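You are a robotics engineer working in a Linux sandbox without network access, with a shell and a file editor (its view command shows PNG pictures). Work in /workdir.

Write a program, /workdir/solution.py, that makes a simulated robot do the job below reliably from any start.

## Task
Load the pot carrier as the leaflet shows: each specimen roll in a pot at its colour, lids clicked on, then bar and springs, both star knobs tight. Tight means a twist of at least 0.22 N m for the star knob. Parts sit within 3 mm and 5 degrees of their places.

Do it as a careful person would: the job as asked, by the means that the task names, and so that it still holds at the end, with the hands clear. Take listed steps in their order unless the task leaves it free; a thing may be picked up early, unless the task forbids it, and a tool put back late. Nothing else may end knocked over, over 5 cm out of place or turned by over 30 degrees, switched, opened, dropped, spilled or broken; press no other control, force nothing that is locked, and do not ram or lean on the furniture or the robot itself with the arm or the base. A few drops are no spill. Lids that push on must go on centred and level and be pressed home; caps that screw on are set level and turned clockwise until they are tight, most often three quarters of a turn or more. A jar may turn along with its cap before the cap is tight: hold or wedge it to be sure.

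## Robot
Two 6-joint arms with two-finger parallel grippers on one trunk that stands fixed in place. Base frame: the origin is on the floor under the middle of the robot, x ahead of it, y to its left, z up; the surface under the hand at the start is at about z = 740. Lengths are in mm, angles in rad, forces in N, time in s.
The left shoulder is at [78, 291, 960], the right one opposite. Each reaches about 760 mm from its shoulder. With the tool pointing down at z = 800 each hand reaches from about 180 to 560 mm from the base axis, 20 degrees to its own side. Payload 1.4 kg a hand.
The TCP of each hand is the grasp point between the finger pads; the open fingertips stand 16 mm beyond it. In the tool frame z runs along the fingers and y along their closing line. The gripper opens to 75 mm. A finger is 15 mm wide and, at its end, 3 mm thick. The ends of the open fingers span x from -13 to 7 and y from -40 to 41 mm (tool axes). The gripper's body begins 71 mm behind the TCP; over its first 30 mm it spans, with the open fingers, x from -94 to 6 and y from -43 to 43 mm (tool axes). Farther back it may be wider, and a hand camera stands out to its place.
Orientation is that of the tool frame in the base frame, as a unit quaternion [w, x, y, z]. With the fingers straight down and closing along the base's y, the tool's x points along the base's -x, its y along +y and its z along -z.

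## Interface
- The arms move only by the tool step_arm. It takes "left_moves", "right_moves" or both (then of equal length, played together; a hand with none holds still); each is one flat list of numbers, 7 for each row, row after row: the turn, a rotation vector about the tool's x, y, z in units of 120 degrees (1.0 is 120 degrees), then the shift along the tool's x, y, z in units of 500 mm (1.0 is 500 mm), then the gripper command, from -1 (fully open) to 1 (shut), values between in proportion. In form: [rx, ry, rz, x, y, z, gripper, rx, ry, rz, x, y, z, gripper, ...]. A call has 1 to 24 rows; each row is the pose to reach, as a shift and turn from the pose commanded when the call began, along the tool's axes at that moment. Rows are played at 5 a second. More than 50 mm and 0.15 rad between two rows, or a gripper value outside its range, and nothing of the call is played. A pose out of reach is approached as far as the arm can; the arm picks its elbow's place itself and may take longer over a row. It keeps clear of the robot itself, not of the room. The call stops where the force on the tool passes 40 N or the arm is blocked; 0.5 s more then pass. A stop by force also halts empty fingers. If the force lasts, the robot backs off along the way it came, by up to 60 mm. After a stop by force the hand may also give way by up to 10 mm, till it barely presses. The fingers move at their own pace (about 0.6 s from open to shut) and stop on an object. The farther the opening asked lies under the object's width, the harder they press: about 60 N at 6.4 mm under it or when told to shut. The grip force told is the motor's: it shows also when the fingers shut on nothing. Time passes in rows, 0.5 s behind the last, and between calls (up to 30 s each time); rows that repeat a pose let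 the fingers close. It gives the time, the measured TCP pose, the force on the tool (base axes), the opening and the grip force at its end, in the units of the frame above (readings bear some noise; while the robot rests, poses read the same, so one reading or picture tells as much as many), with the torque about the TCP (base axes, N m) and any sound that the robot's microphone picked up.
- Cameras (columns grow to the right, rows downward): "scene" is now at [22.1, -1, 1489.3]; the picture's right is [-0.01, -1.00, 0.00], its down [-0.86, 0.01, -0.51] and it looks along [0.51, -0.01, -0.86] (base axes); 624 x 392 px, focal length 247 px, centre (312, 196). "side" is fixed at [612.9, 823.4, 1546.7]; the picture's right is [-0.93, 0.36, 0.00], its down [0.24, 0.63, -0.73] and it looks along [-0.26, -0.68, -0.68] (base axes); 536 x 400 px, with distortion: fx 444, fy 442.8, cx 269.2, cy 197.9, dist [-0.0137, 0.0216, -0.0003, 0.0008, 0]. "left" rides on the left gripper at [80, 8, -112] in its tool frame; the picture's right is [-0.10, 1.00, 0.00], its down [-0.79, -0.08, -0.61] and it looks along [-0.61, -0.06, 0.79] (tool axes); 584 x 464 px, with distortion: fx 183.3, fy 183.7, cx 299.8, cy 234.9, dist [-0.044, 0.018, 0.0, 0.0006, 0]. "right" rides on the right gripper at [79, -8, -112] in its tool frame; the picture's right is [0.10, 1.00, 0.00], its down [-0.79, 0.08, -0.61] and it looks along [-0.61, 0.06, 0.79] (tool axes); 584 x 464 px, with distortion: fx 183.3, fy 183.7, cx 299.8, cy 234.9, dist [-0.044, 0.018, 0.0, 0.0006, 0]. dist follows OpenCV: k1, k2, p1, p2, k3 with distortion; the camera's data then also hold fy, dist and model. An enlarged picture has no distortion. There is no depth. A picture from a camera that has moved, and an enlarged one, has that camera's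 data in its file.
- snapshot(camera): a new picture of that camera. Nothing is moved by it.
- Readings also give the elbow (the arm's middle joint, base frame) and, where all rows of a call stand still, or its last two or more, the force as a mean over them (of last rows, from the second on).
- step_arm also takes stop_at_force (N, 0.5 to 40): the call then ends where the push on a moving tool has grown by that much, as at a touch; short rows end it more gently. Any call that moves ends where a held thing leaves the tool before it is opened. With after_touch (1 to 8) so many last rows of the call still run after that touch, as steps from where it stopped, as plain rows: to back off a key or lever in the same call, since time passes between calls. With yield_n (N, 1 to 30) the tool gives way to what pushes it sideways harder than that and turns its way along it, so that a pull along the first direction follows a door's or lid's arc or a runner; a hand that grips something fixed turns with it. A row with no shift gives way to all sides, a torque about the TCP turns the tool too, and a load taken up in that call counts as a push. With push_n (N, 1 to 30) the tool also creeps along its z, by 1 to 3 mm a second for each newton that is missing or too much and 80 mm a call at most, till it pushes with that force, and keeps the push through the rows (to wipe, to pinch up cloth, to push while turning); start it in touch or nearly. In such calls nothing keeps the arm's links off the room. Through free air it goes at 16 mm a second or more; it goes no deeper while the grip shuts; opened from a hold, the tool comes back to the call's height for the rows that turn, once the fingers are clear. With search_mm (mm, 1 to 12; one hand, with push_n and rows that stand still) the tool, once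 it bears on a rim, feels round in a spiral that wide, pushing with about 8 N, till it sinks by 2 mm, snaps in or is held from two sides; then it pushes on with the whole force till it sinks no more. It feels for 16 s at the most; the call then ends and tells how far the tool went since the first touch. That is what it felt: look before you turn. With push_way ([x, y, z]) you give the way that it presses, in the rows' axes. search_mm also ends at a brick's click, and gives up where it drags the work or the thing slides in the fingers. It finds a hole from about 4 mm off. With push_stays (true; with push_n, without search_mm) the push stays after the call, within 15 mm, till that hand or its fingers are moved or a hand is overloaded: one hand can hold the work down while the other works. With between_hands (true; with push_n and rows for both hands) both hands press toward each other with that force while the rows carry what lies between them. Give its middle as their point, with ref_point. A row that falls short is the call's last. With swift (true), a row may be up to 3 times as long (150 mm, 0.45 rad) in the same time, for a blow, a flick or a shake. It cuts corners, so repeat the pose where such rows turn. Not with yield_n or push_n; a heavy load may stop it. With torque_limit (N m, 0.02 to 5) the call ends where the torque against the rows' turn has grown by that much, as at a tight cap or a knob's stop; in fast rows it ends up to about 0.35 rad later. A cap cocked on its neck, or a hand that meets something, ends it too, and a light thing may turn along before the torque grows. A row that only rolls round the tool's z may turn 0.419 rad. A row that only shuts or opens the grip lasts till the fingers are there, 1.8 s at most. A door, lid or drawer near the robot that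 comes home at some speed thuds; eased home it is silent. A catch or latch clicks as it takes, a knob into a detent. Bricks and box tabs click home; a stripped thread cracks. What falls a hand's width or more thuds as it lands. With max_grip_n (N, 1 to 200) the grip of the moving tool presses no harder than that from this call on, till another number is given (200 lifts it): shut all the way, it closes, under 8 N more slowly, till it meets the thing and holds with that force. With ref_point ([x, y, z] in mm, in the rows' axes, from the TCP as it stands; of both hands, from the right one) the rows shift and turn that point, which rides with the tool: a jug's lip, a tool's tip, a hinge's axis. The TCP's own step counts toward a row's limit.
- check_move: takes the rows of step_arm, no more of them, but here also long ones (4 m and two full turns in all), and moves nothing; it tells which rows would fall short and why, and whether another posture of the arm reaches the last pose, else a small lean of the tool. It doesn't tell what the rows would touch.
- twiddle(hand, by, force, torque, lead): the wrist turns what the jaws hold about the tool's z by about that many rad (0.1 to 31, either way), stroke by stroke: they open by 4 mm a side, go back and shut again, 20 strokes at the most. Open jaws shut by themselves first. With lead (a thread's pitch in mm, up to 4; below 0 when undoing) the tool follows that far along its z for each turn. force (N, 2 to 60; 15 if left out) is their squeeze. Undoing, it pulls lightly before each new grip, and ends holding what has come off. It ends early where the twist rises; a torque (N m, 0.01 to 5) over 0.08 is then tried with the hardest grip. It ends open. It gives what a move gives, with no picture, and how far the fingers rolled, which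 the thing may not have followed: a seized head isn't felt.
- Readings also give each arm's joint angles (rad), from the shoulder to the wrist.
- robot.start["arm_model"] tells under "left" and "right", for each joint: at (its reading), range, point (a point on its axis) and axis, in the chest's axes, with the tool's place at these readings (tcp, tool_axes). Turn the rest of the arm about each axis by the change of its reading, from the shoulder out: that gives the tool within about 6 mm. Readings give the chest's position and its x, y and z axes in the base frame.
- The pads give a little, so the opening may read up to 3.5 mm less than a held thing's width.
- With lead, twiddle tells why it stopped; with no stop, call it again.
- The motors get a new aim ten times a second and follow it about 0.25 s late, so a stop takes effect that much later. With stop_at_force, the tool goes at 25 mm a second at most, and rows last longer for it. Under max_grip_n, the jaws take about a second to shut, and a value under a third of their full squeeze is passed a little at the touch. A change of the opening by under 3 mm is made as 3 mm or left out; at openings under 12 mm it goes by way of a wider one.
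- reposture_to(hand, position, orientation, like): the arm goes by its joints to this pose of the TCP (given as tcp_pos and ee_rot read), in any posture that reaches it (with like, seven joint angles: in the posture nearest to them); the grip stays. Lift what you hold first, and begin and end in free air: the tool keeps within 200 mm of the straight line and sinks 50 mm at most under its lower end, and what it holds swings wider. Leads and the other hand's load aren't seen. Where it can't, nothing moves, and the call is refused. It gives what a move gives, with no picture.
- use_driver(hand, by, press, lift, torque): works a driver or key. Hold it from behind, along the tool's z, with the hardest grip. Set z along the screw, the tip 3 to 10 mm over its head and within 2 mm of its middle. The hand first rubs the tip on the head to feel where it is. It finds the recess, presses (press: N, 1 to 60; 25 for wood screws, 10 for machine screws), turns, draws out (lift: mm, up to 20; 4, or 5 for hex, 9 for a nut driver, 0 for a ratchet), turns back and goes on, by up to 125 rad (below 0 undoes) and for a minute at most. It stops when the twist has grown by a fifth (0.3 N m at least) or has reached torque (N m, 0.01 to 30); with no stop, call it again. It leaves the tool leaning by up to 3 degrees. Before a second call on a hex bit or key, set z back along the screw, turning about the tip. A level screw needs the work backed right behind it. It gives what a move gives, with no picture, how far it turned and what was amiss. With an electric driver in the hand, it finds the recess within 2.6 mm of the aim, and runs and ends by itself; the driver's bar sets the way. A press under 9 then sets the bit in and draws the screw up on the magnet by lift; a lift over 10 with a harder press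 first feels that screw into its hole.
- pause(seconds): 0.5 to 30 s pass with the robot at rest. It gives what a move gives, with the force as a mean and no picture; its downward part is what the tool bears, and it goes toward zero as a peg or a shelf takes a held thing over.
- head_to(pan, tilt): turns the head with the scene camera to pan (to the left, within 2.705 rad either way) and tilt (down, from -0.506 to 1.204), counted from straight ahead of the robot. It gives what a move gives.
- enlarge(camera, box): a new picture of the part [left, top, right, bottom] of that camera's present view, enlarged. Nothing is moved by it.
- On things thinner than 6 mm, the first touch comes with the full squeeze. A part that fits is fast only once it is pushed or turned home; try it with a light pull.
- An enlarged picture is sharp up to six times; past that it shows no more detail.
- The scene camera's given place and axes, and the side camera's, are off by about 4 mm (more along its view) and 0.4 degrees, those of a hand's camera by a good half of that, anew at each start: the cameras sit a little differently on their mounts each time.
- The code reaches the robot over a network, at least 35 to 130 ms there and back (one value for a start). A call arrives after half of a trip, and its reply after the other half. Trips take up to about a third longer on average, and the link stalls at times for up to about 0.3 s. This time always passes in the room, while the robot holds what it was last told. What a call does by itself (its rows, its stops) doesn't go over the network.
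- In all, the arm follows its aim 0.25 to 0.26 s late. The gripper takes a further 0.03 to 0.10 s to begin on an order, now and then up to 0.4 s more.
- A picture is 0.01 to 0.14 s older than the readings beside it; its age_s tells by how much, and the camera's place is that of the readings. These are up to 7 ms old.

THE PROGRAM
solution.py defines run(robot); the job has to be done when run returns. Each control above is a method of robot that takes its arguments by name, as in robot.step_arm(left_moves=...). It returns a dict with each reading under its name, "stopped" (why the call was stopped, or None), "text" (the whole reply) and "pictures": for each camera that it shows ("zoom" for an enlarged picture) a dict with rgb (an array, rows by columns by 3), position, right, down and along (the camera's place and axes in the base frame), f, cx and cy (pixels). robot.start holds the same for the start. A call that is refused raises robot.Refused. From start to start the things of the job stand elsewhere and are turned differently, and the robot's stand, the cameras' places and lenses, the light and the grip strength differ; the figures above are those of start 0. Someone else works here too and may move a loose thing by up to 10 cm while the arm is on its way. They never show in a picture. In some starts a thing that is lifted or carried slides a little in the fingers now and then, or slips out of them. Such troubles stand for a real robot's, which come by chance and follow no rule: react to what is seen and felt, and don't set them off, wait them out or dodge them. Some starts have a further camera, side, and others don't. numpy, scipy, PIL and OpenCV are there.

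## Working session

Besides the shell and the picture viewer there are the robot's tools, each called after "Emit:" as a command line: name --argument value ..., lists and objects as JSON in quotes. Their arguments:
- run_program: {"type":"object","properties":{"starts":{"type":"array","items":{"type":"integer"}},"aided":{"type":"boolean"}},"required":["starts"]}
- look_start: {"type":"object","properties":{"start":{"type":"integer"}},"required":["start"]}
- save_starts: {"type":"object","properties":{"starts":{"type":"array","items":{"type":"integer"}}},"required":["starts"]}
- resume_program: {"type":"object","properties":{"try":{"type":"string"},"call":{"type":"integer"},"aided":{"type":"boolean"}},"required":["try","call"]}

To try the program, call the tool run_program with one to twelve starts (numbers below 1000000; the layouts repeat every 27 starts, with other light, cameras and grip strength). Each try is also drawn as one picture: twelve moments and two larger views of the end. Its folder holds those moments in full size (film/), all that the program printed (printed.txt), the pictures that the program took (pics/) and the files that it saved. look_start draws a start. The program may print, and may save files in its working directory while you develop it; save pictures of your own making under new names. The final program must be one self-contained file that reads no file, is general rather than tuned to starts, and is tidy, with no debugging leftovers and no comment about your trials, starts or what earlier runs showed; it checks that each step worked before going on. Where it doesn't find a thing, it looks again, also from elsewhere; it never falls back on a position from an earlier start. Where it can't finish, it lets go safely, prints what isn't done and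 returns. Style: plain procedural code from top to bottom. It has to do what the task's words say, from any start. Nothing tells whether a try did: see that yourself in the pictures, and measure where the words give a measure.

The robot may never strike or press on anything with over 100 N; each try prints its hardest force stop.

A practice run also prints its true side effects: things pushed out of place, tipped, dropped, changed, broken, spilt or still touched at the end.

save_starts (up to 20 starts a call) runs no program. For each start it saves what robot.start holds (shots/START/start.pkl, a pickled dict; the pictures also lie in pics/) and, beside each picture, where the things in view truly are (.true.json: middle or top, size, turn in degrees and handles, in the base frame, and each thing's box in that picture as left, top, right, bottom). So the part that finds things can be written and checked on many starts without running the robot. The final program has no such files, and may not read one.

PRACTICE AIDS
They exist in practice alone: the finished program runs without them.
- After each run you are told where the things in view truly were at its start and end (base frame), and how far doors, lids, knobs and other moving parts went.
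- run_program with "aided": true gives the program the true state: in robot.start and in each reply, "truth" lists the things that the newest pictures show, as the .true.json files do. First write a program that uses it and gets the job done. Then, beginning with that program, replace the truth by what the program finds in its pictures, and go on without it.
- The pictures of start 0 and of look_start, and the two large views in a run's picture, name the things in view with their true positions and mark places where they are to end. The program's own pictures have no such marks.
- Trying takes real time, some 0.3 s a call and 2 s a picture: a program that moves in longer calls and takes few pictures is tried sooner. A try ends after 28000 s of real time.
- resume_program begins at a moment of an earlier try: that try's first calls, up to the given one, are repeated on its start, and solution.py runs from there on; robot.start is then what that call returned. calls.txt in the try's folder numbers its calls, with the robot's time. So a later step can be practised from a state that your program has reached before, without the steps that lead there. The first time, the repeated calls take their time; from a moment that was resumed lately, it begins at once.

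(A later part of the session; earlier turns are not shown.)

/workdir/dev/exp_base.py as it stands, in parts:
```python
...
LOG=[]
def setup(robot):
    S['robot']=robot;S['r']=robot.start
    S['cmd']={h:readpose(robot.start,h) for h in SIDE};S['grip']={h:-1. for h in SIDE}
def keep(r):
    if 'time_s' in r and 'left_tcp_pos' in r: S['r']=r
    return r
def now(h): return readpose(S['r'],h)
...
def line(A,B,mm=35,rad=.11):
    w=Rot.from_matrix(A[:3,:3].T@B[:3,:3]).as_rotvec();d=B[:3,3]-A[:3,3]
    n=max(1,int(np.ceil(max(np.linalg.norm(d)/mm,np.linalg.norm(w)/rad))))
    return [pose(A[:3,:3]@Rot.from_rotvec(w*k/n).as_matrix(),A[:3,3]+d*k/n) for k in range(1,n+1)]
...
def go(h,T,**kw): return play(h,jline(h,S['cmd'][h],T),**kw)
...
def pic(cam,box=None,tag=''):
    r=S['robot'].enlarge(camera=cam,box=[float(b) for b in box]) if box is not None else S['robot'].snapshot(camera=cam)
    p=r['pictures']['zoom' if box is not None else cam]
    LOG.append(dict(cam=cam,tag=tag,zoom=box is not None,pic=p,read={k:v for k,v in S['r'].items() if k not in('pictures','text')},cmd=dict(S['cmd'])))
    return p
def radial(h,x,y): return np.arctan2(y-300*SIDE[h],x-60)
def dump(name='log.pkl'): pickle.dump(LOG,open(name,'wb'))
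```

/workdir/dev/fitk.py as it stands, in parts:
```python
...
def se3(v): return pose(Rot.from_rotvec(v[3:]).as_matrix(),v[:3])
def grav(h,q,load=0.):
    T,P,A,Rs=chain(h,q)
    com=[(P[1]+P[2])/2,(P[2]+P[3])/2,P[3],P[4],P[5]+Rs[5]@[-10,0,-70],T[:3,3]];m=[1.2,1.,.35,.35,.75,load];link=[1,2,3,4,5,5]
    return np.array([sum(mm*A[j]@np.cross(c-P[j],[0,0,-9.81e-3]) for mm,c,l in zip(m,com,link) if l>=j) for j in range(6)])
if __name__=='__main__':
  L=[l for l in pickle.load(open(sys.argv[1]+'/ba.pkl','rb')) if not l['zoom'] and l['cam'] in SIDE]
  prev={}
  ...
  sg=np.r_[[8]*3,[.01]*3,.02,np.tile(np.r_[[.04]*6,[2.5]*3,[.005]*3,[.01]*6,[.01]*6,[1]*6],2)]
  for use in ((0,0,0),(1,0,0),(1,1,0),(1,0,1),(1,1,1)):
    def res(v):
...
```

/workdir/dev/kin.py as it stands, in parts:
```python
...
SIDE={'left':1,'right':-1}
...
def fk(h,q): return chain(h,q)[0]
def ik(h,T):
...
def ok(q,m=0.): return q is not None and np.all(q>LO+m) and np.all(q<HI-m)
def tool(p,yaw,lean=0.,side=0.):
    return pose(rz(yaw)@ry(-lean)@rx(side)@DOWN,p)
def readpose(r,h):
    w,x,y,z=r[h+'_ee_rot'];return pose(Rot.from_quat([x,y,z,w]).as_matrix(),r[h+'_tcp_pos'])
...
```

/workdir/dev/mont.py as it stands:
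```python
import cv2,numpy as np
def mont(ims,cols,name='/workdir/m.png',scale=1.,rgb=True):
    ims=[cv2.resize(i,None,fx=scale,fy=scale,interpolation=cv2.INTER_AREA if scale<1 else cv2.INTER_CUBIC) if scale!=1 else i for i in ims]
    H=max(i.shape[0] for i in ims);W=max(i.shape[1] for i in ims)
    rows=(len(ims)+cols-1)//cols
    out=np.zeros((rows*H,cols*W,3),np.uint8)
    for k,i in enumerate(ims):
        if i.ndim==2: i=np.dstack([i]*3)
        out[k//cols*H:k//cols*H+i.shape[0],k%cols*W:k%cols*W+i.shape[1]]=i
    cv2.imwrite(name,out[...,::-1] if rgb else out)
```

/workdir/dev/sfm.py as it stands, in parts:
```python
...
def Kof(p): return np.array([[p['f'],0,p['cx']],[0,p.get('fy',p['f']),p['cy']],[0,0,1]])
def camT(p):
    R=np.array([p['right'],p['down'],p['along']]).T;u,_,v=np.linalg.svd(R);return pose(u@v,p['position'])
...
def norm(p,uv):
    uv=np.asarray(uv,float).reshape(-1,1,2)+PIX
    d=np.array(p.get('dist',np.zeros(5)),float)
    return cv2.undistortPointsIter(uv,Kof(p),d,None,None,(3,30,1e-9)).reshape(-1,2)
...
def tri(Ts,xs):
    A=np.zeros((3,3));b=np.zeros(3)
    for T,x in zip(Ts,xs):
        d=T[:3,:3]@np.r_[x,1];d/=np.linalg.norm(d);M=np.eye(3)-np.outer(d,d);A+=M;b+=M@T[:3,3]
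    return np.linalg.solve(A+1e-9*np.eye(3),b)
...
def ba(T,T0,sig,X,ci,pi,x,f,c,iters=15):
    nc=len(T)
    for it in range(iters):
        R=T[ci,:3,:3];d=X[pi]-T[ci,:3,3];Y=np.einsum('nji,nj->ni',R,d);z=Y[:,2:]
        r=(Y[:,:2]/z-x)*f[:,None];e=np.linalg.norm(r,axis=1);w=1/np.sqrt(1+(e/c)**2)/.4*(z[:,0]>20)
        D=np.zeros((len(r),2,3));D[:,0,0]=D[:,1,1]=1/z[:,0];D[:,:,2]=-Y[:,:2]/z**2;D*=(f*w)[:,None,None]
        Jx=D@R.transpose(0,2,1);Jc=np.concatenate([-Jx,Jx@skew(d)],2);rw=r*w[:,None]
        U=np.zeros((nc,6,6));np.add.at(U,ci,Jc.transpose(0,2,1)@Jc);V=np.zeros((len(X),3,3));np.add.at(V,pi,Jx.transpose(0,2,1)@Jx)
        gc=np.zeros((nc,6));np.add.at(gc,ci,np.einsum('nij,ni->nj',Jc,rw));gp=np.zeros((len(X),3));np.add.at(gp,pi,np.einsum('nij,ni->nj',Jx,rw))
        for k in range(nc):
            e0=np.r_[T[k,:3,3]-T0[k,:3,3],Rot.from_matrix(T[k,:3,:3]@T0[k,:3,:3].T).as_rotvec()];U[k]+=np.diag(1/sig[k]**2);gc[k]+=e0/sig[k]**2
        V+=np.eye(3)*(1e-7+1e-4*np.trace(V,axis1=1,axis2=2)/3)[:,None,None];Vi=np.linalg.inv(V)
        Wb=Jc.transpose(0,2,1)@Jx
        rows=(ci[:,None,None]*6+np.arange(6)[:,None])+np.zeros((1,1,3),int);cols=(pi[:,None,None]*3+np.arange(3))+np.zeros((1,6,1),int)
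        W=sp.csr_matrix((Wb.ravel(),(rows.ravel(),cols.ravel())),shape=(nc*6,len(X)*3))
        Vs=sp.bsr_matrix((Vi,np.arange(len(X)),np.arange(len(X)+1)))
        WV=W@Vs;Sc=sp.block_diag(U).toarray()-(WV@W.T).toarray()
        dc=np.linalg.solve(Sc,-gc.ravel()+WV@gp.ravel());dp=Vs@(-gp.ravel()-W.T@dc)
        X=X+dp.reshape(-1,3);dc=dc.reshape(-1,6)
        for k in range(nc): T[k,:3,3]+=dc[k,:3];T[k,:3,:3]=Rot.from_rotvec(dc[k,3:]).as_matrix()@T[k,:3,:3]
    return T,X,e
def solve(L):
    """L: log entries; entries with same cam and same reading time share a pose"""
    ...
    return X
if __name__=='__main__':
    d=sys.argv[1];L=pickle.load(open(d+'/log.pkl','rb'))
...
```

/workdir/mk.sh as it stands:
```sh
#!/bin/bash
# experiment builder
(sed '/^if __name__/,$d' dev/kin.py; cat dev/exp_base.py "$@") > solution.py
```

View /workdir/m.png

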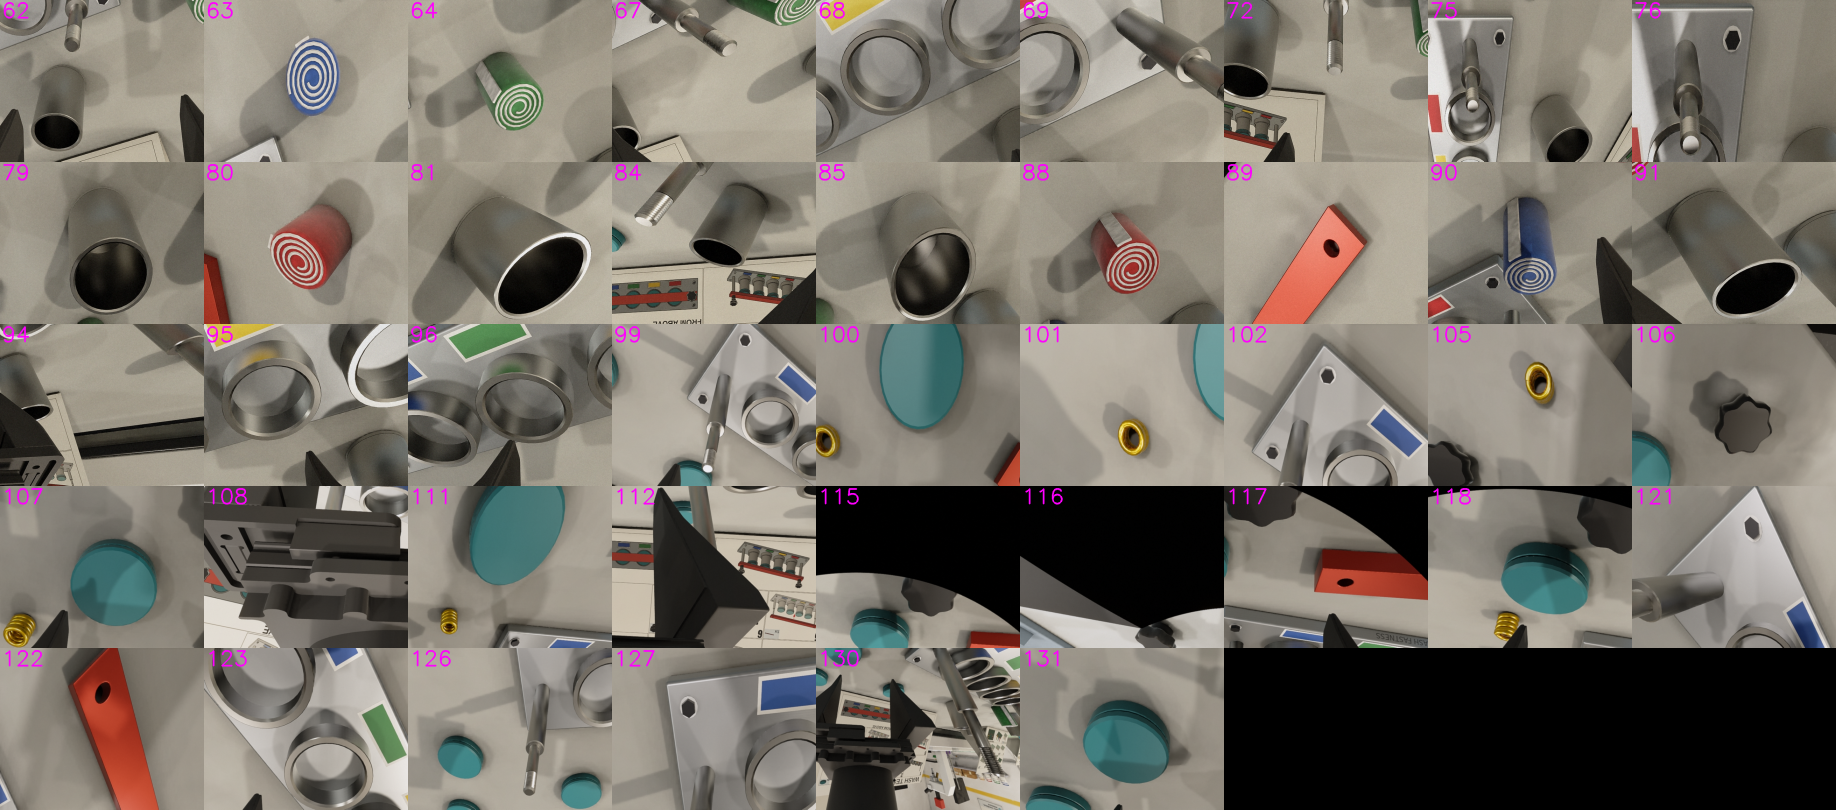

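View /workdir/m1.png

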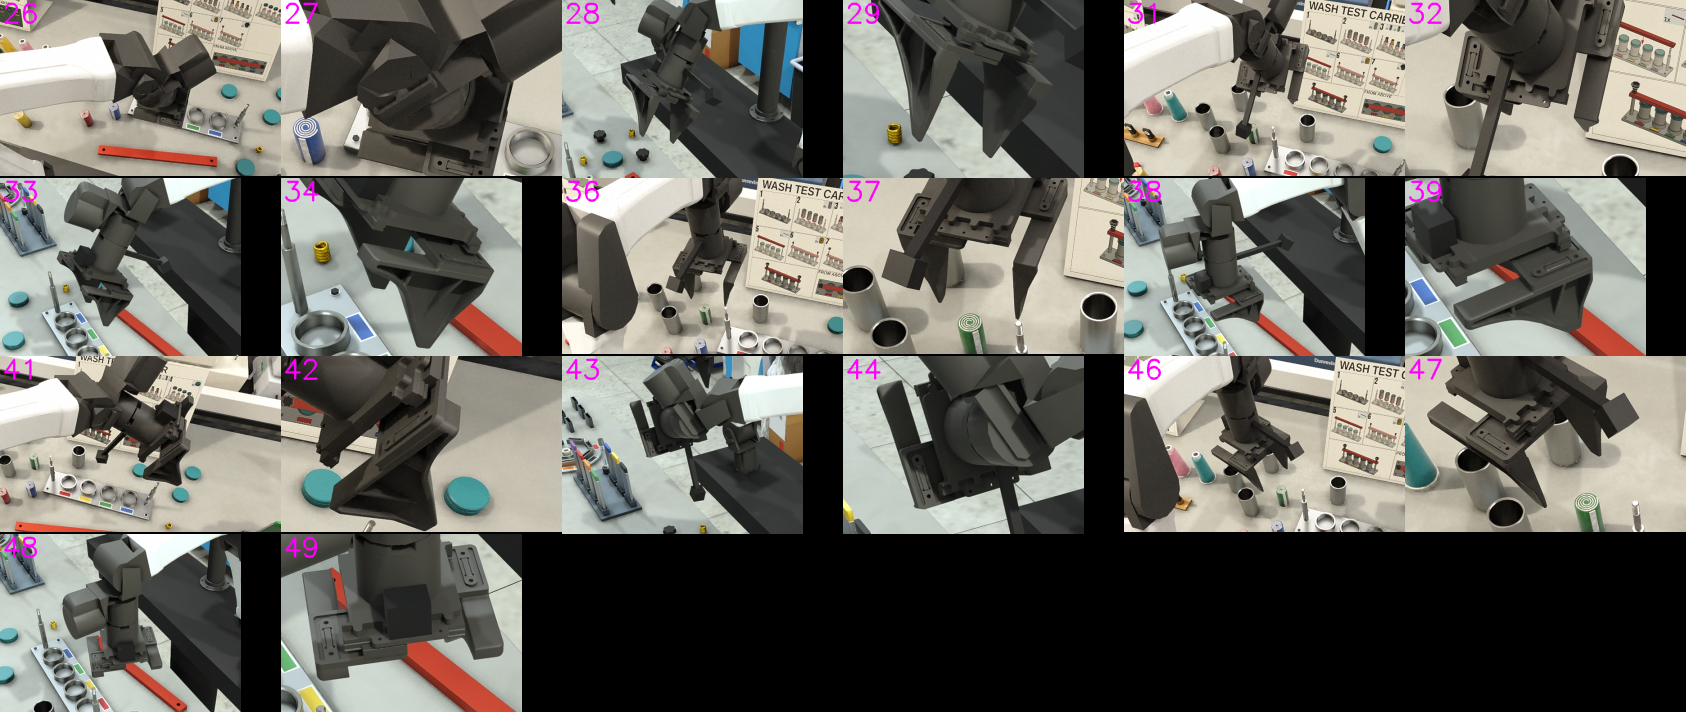

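```bash
cd /workdir; sed -i 's/1e-7+1e-4\*np.trace/1e-9+1e-8*np.trace/' dev/sfm.py; cat > dev/ba2.py <<'E'
from sfm import *
d=sys.argv[1];L=pickle.load(open(d+'/log.pkl','rb'))
use=[l for l in L if l['tag'] in('cal','calz') or (l['tag']=='survey' and not l['zoom'])]+[l for l in L if l['tag']=='survey' and l['zoom']][:8]
solve(use)
Ts={(l['cam'],l['read']['time_s']):(l['T'],l['n']) for l in use}
for l in L:
    k=(l['cam'],l['read']['time_s'])
    if k in Ts: l['T'],l['n']=Ts[k]
pickle.dump(L,open(d+'/ba.pkl','wb'))
E
time python3 dev/ba2.py runs/007_start2; sed -i "s/if not l\['zoom'\] and l\['cam'\] in SIDE\]/if not l['zoom'] and l['cam'] in SIDE and l.get('n',0)>60]/; s/for use in ((0,0,0),(1,0,0),(1,1,0),(1,0,1),(1,1,1))/for use in ((0,0,0),(1,0,0),(1,1,0))/" dev/fitk.py; python3 dev/fitk.py runs/007_start2
```

```text
tracks 540 obs 2214 median 0.18258266428955122 per cam [ 95 176 142  93  61  23 117 167 125  79  13 147  53 171  68  10 110  60  17 225  11]
(0, 0, 0) rms [0.39 0.58 0.37 0.1  0.09 0.13] gauge [18.99  4.95 -1.7 ] [ 0.1  -0.95 -0.2 ] 0.0005
   off [ 0.28  0.33  0.51 -0.06 -0.78  1.32] cam [ 0.48  0.24 -2.43] [ 0.02 -0.16 -0.15] 
      comp [ 0.  0.  0. -0.  0. -0.] dir [-0. -0.  0.  0.  0.  0.] dq [ 0. -0. -0. -0. -0. -0.]
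   off [-0.49  0.72  0.1   0.91 -0.23 -0.5 ] cam [-1.8  -3.31 -1.15] [ 0.21 -0.03  0.05] 
      comp [0. 0. 0. 0. 0. 0.] dir [0. 0. 0. 0. 0. 0.] dq [0. 0. 0. 0. 0. 0.]
(1, 0, 0) rms [0.42 0.51 0.23 0.07 0.06 0.11] gauge [20.32  3.93 -0.79] [ 0.1  -0.97 -0.  ] 0.0001
   off [ 0.21 -0.25  0.01 -0.17 -0.77  1.18] cam [ 0.25 -0.36 -1.75] [-0.   -0.19 -0.19] 
      comp [ 0.    0.06  0.13  0.29  0.68 -0.02] dir [ 0. -0. -0.  0.  0.  0.] dq [-0.  0.  0.  0. -0.  0.]
   off [-0.5   0.23 -0.16  0.64 -0.25 -0.69] cam [-1.51 -3.72 -0.89] [ 0.2  -0.05  0.03] 
      comp [ 0.    0.02  0.18  0.13  0.21 -0.01] dir [0. 0. 0. 0. 0. 0.] dq [0. 0. 0. 0. 0. 0.]
(1, 1, 0) rms [0.35 0.46 0.27 0.06 0.05 0.1 ] gauge [18.98  4.12 -1.27] [ 0.08 -0.97 -0.25] -0.0014
   off [ 0.46 -0.21  0.32 -0.05 -0.74  1.18] cam [ 0.14 -0.34 -2.12] [-0.   -0.21 -0.19] 
      comp [-0.    0.06  0.03  0.29  0.74 -0.04] dir [ 0.05 -0.03  0.   -0.01 -0.01 -0.04] dq [-0. -0. -0. -0.  0.  0.]
   off [-0.57  0.99 -0.18  1.15 -0.44 -0.45] cam [-0.98 -2.93 -0.61] [-0.16  0.04  0.08] 
      comp [-0.   -0.01  0.05 -0.1  -0.07  0.  ] dir [ 0.05  0.05  0.04  0.03 -0.42  0.03] dq [0. 0. 0. 0. 0. 0.]
[0.   1.63 0.34 0.28 0.09 0.01] [ 0.    8.21  5.04  0.34 -0.    0.  ]
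real	1m10.430s
user	1m54.227s
sys	0m0.421s
```

```bash
cd /workdir; python3 -c "
import sys;sys.path.insert(0,'dev')
import pickle;from mont import *
L=pickle.load(open('runs/007_start2/ba.pkl','rb'))
print([(i,l['n']) for i,l in enumerate(L) if l['tag']=='cal'])
def grid(i):
    im=L[i]['pic']['rgb'].copy()
    for x in range(0,640,50): cv2.line(im,(x,0),(x,6),(255,0,255),1);cv2.putText(im,str(x),(x,16),0,.35,(255,0,255),1)
    for y in range(0,480,50): cv2.line(im,(0,y),(6,y),(255,0,255),1);cv2.putText(im,str(y),(8,y+4),0,.35,(255,0,255),1)
    cv2.putText(im,str(i),(500,450),0,1,(255,0,255),2)
    return im
mont([grid(i) for i in (72,75,99,126,95,118,85,90,101)],3)
"
```

```text
[(25, 176), (30, 142), (35, 93), (40, 61), (45, 23), (60, 117), (65, 167), (70, 125), (73, 79), (77, 13), (82, 147), (86, 53), (92, 171), (97, 68), (103, 10), (109, 110), (113, 60), (119, 17), (124, 225), (128, 11)]
```

View /workdir/m.png

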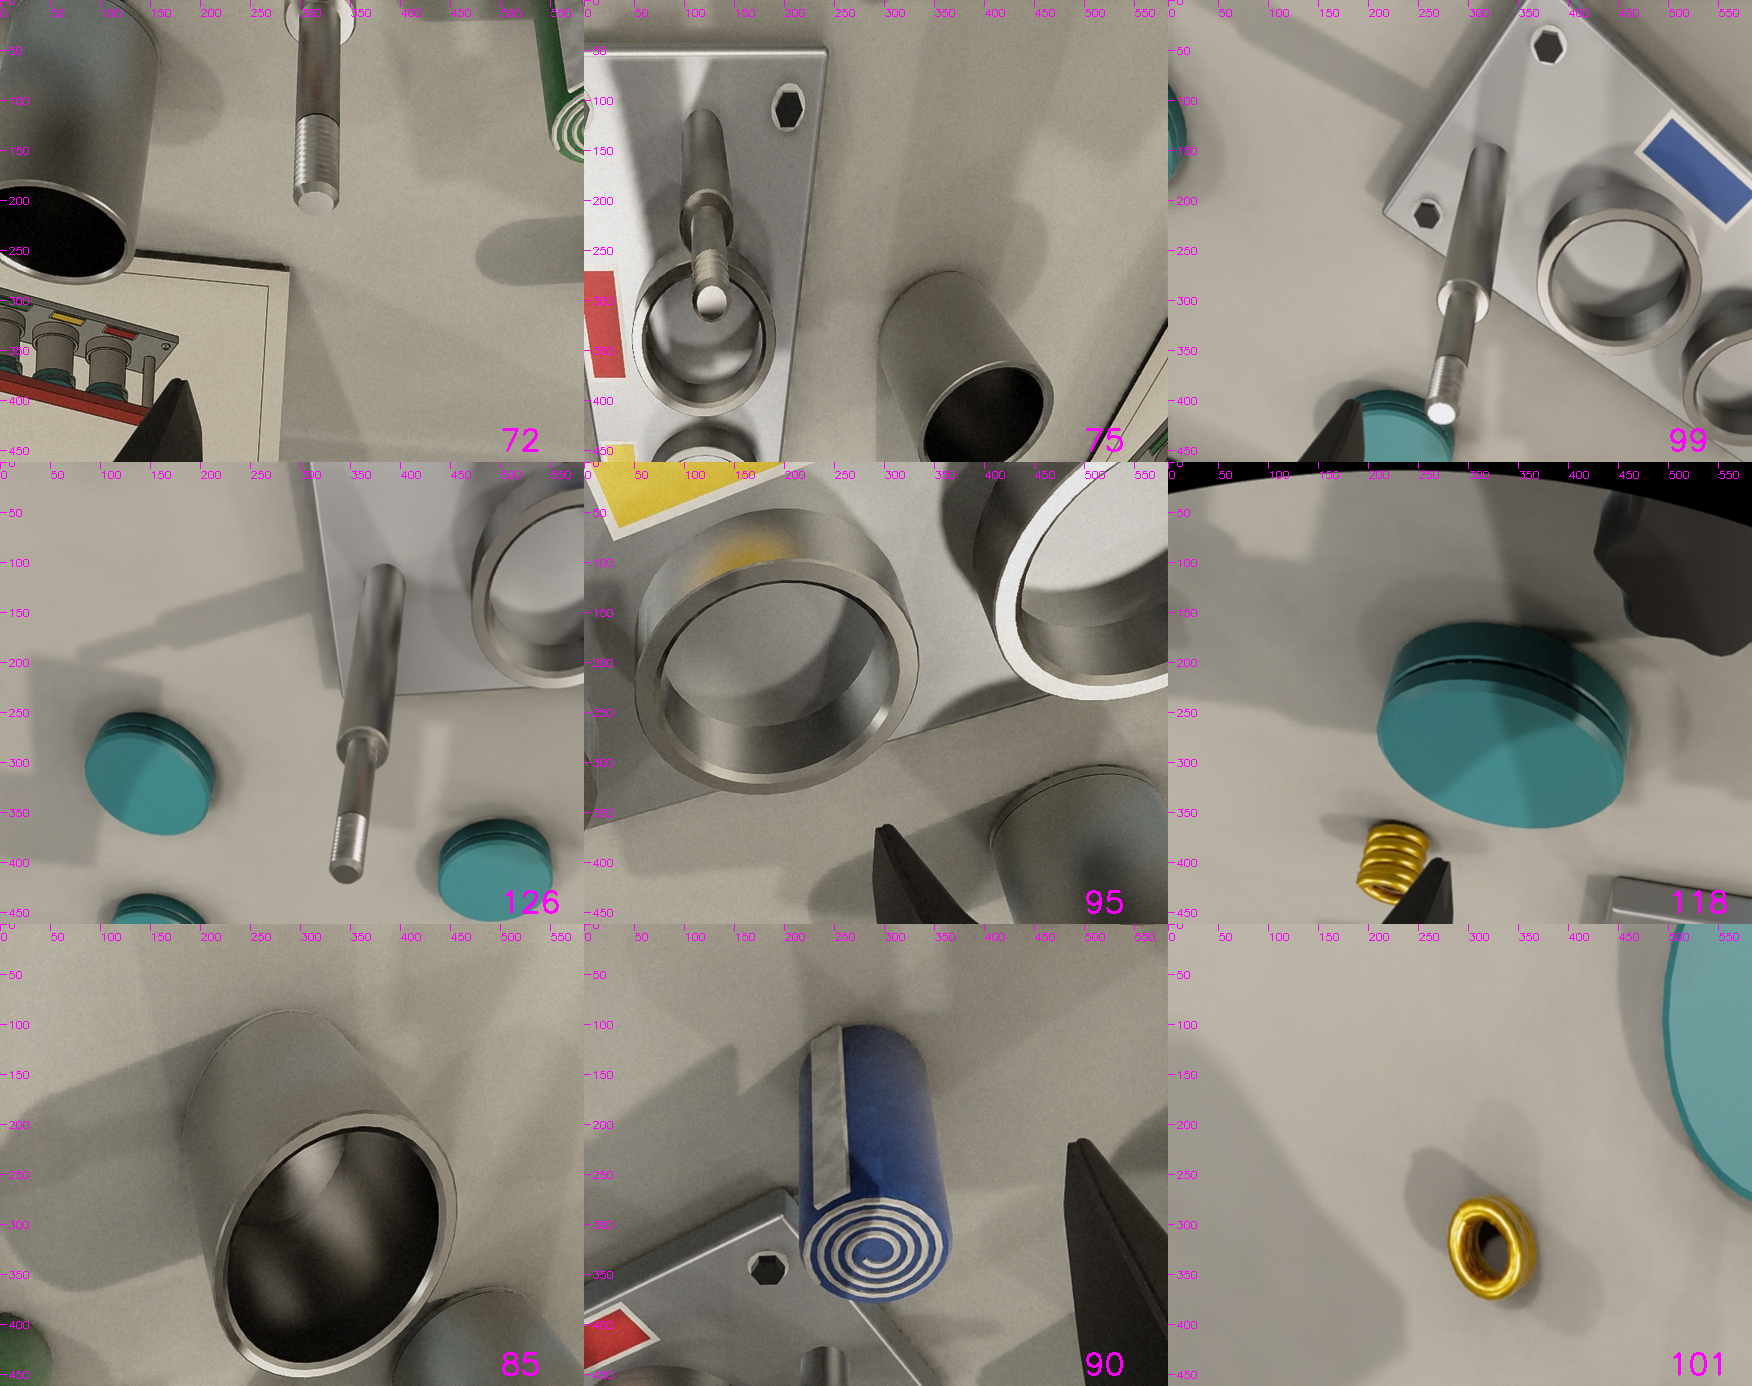

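```bash
cd /workdir; cat > dev/geo0.py <<'E'
from fitk import *
A=pickle.load(open('/workdir/runs/007_start2/ba.pkl','rb'))
L=[l for l in A if l['cam'] in SIDE]
for l in L:
    h=l['cam'];l['M']=readpose(l['read'],h);l['q']=ik(h,l['M']);l['X']=np.linalg.inv(l['M'])@camT(l['pic']);l['g']=grav(h,l['q'])
def model(v,l,gauge=1):
    h=l['cam'];w=v[7:].reshape(2,-1)[int(h=='right')]
    q=l['q']+w[:6]+np.radians([0,.04,.05,.35,.8,0])*l['g']
    l['Ttool']=fk(h,q)
    T=se3(v[:6]*gauge)@fk(h,q)@l['X']@se3(w[6:12]);T[:3,3]+=(T[:3,3]-[500,0,900])*v[6]*gauge;return T
sg=np.r_[[20]*3,[.02]*3,.02,np.tile(np.r_[[.02]*6,[2.5]*3,[.005]*3],2)]
U=[l for l in L if not l['zoom'] and l.get('n',0)>50 and l['tag']=='cal']
def res(v):
    out=[]
    for l in U:
        T=model(v,l);out.append(np.r_[(T[:3,3]-l['T'][:3,3])/.5,np.degrees(Rot.from_matrix(T[:3,:3]@l['T'][:3,:3].T).as_rotvec())/.08])
    return np.r_[np.ravel(out),v/sg]
v=least_squares(res,np.zeros(len(sg)),x_scale=sg).x
for l in A:
    l['W']=model(v,l,0) if l['cam'] in SIDE else camT(l['pic'])
pickle.dump(A,open('/workdir/runs/007_start2/w.pkl','wb'))
def T3(*o): return tri([A[i]['W'] for i,_,_ in o],[norm(A[i]['pic'],[u,v])[0] for i,u,v in o])
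def onz(i,u,v,z):
    T=A[i]['W'];d=T[:3,:3]@np.r_[norm(A[i]['pic'],[u,v])[0],1];return T[:3,3]+d*(z-T[2,3])/d[2]
a=T3((72,316,203),(75,128,300));b=T3((99,273,411),(126,346,410));c=T3((99,296,299),(126,362,286));print(a,b,c,np.linalg.norm(a-b))
o=(a+b)/2;ex=(b-a)[:2]/np.linalg.norm((b-a)[:2]);ey=np.array([-ex[1],ex[0]]);print(o,np.arctan2(ex[1],ex[0]))
loc=lambda p:np.r_[(p-o)[:2]@ex,(p-o)[:2]@ey,p[2]]
for z in (748,750,752,754):
  print(z,[loc(onz(*k,z)) for k in((99,381,46),(99,259,213),(75,205,109),(90,184,345),(99,503,118),(99,475,153),(99,558,224),(99,215,210),(75,243,45))])
for z in (764,768,772): print(z,[loc(onz(*k,z)) for k in((99,452,279),(75,120,338),(95,192,215))])
E
cd dev; python3 geo0.py
```

```text
[448.06 212.03 879.24] [ 446.34 -118.89  879.2 ] [ 444.63 -119.02  834.47] 330.92616577668673
[447.2   46.57 879.22] -1.575998876110622
748 [array([171.85, -42.74, 748.  ]), array([172.56,  25.72, 748.  ]), array([-171.74,   26.06,  748.  ]), array([-170.01,  -42.65,  748.  ]), array([128.29, -50.79, 748.  ]), array([127.75, -36.95, 748.  ]), array([ 88.22, -37.05, 748.  ]), array([185.14,  34.45, 748.  ]), array([-185.41,   35.98,  748.  ])]
750 [array([172.16, -43.2 , 750.  ]), array([172.86,  24.76, 750.  ]), array([-172.05,   25.85,  750.  ]), array([-171.03,  -44.1 ,  750.  ]), array([128.91, -51.19, 750.  ]), array([128.38, -37.45, 750.  ]), array([ 89.13, -37.55, 750.  ]), array([185.35,  33.44, 750.  ]), array([-185.62,   35.7 ,  750.  ])]
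752 [array([172.46, -43.65, 752.  ]), array([173.16,  23.81, 752.  ]), array([-172.36,   25.64,  752.  ]), array([-172.05,  -45.55,  752.  ]), array([129.53, -51.59, 752.  ]), array([129.  , -37.95, 752.  ]), array([ 90.05, -38.05, 752.  ]), array([185.56,  32.42, 752.  ]), array([-185.82,   35.41,  752.  ])]
754 [array([172.77, -44.11, 754.  ]), array([173.46,  22.85, 754.  ]), array([-172.67,   25.43,  754.  ]), array([-173.07,  -47.  ,  754.  ]), array([130.15, -51.99, 754.  ]), array([129.63, -38.45, 754.  ]), array([ 90.96, -38.55, 754.  ]), array([185.77,  31.4 , 754.  ]), array([-186.03,   35.13,  754.  ])]
764 [array([109.5 ,  -3.85, 764.  ]), array([-110.35,   -1.61,  764.  ]), array([-35.69,  -5.32, 764.  ])]
768 [array([111.11,  -5.42, 768.  ]), array([-112.01,   -1.61,  768.  ]), array([-36.13,  -8.27, 768.  ])]
772 [array([112.73,  -6.99, 772.  ]), array([-113.67,   -1.61,  772.  ]), array([-36.56, -11.23, 772.  ])]
```

```bash
cd /workdir; cat > dev/gview.py <<'E'
from sfm import *
from mont import *
A=pickle.load(open('/workdir/runs/007_start2/w.pkl','rb'))
def proj(l,P):
    T=l['W'];Y=(np.atleast_2d(P)-T[:3,3])@T[:3,:3];p=l['pic']
    return cv2.projectPoints(Y,np.zeros(3),np.zeros(3),Kof(p),np.array(p.get('dist',np.zeros(5)),float))[0].reshape(-1,2)-.5
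cur=None
for l in A:
    if l['cam']=='left': cur=l['Ttool']
    l['G']=cur
def grid(i,gain=2.2):
    im=(255*(A[i]['pic']['rgb']/255.)**(1/gain)).astype(np.uint8)
    for x in range(0,640,50):
        for y in range(0,480,50): cv2.circle(im,(x,y),1,(255,0,255),-1)
    for x in range(0,640,50): cv2.putText(im,str(x),(x,16),0,.35,(255,0,255),1)
    for y in range(0,480,50): cv2.putText(im,str(y),(4,y+4),0,.35,(255,0,255),1)
    cv2.putText(im,str(i),(450,380),0,1,(255,0,255),2)
    return im
if __name__=='__main__':
    mont([grid(i) for i in (29,34,37,39,42,47,49,51,59)],3)
E
cd dev; python3 gview.py
```

```text
(no output)
```

View /workdir/m.png

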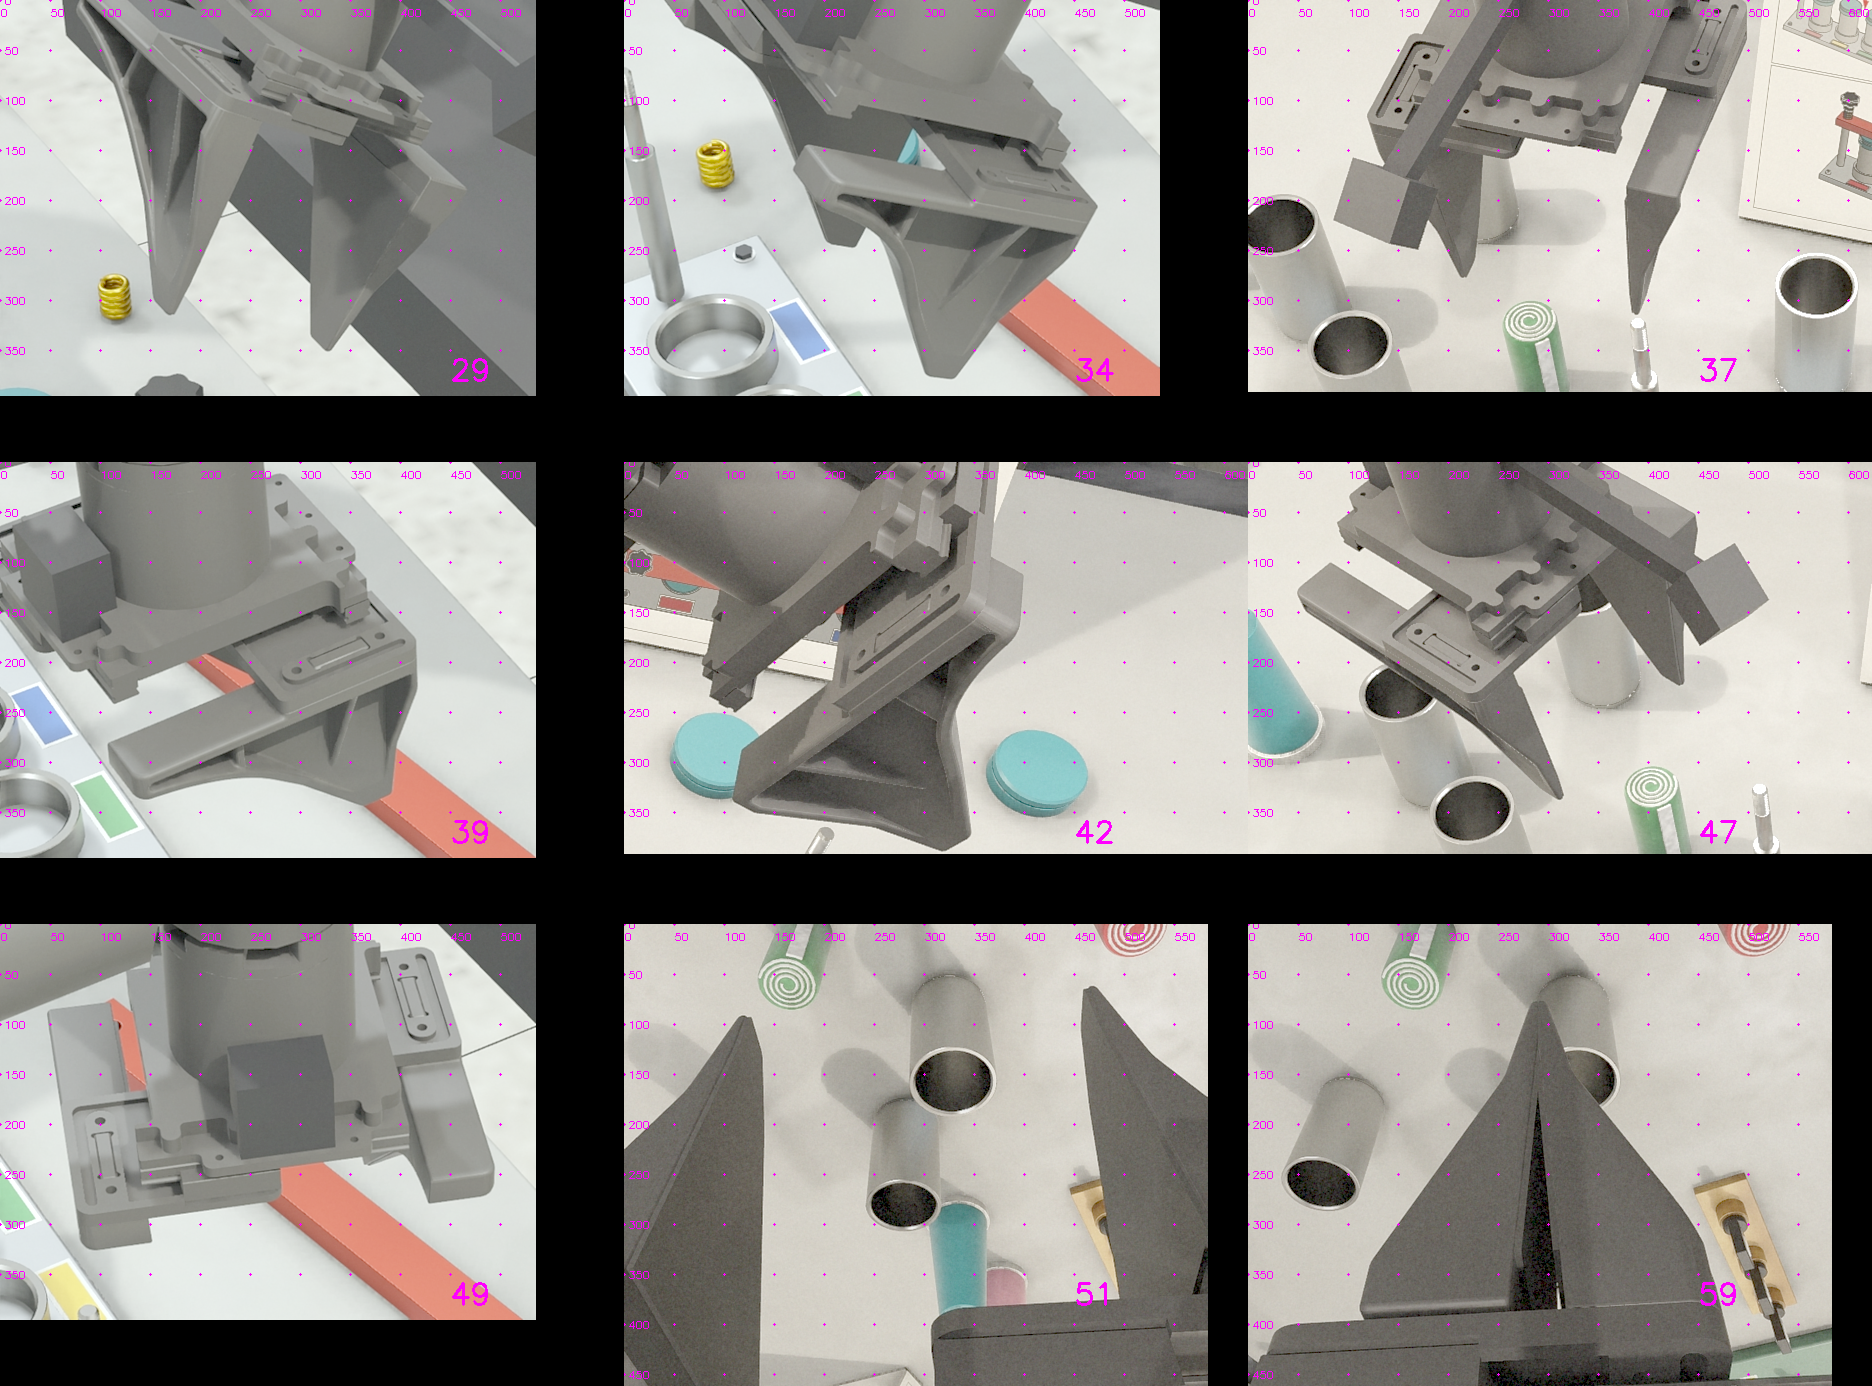

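```bash
cd /workdir; cat > dev/gview2.py <<'E'
from gview import *
def rect(i,axis,val,ur,vr,s=3):
    l=A[i];u,v=np.meshgrid(np.arange(*ur,1/s),np.arange(*vr,1/s));c=np.full_like(u,val)
    P=np.stack([u,c,v] if axis=='y' else [c,u,v],-1).reshape(-1,3)
    uv=proj(l,P@l['G'][:3,:3].T+l['G'][:3,3]).reshape(*u.shape,2).astype('f4')
    im=cv2.remap((255*(l['pic']['rgb']/255.)**(1/2.)).astype(np.uint8),uv[...,0],uv[...,1],1)
    for a in range(-200,200,10):
        for b in range(-300,100,10):
            cv2.circle(im,(int((a-ur[0])*s),int((b-vr[0])*s)),2 if a%50==0 and b%50==0 else 1,(255,0,0) if a==0 or b==0 else (255,0,255),-1)
    cv2.putText(im,f'{i} {axis}={val}',(5,20),0,.7,(0,0,255),2)
    return im
mont([rect(34,'y',40,(-110,40),(-110,30),4),rect(39,'y',40,(-110,40),(-110,30),4),rect(42,'y',-40,(-110,40),(-110,30),4),rect(50,'x',5,(-75,75),(-110,30),4),rect(50,'y',-37.5,(-110,40),(-110,30),4),rect(37,'x',5,(-75,75),(-110,30),4)],3)
def T3(*o):
    P=tri([np.linalg.inv(A[i]['G'])@A[i]['W'] for i,_,_ in o],[norm(A[i]['pic'],[u,v])[0] for i,u,v in o]);return P
print('tipL',T3((51,122,92),(59,287,79)))
print('cam',T3((37,135,205),(47,478,128)))
E
cd dev; python3 gview2.py
```

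```text
tipL [  82.57    8.7  -113.15]
cam [  88.3     9.26 -133.09]
```

View /workdir/m.png

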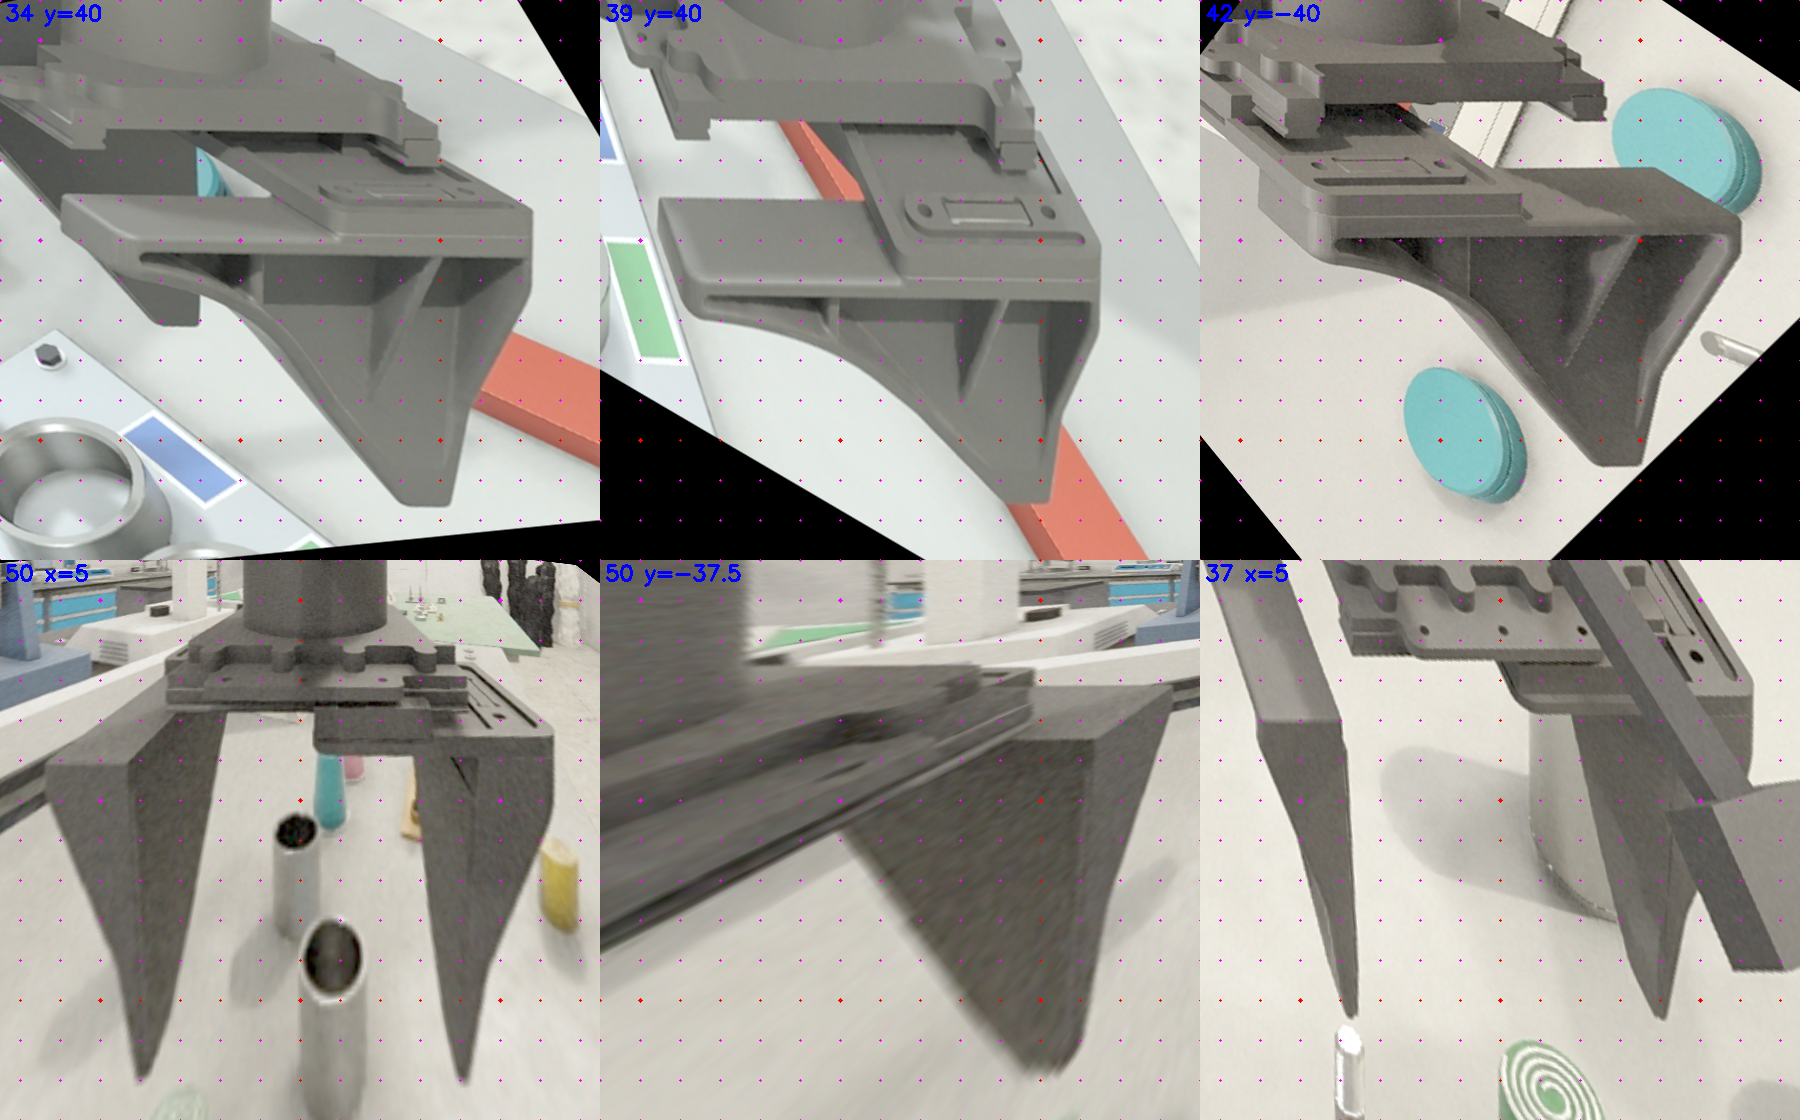

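```bash
cd /workdir
cat > dev/exp3.py <<'E'
def run(robot):
    setup(robot)
    park={h:fk(h,[SIDE[h]*1.6,-.45,.3,0,0,0]) for h in SIDE}
    for h in SIDE:
        if now(h)[2,3]<1000: go(h,tool([300,300*SIDE[h],1010],0,.05))
        go(h,park[h])
    pan=robot.start['head pan, tilt'][0]
    keep(robot.head_to(pan=pan,tilt=.97))
    pic('scene',tag='survey')
    for x0 in (40,212,384):
        for y0 in (70,170): pic('scene',[x0,y0,x0+200,y0+126],'survey')
    th=robot.start['truth']
    b=[t for t in th if 'bar' in t['name']][0];c=np.array(b['centre'][:2]);c=c+110*c/np.linalg.norm(c)
    for h in SIDE:
        if h=='right' and pan>.6: continue
        a=radial(h,*c);d=np.hypot(c[0]-60,c[1]-300*SIDE[h])
        for da,r,z,dy,lean in((.45,.7,1020,-.9,.25),(0,.85,960,0,.2),(-.15,.85,980,.9,.5),(.7,.8,960,.2,.1)):
            aa=a+da*SIDE[h];r=min(r*d,470)
            while True:
                T=tool([60+r*np.cos(aa),300*SIDE[h]+r*np.sin(aa),z],aa+dy*SIDE[h],lean)
                if ok(ik(h,T),.05): break
                r-=10
                assert r>100
            go(h,T);pic(h,tag='cal')
            if dy==0: pic(h,[130,30,470,300],'calz')
        pic(h,[225,170,375,289],'fing')
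        go(h,park[h])
    LOG[0]['truth']=th
    dump()
E
./mk.sh dev/exp3.py
```

```text
(no output)
```

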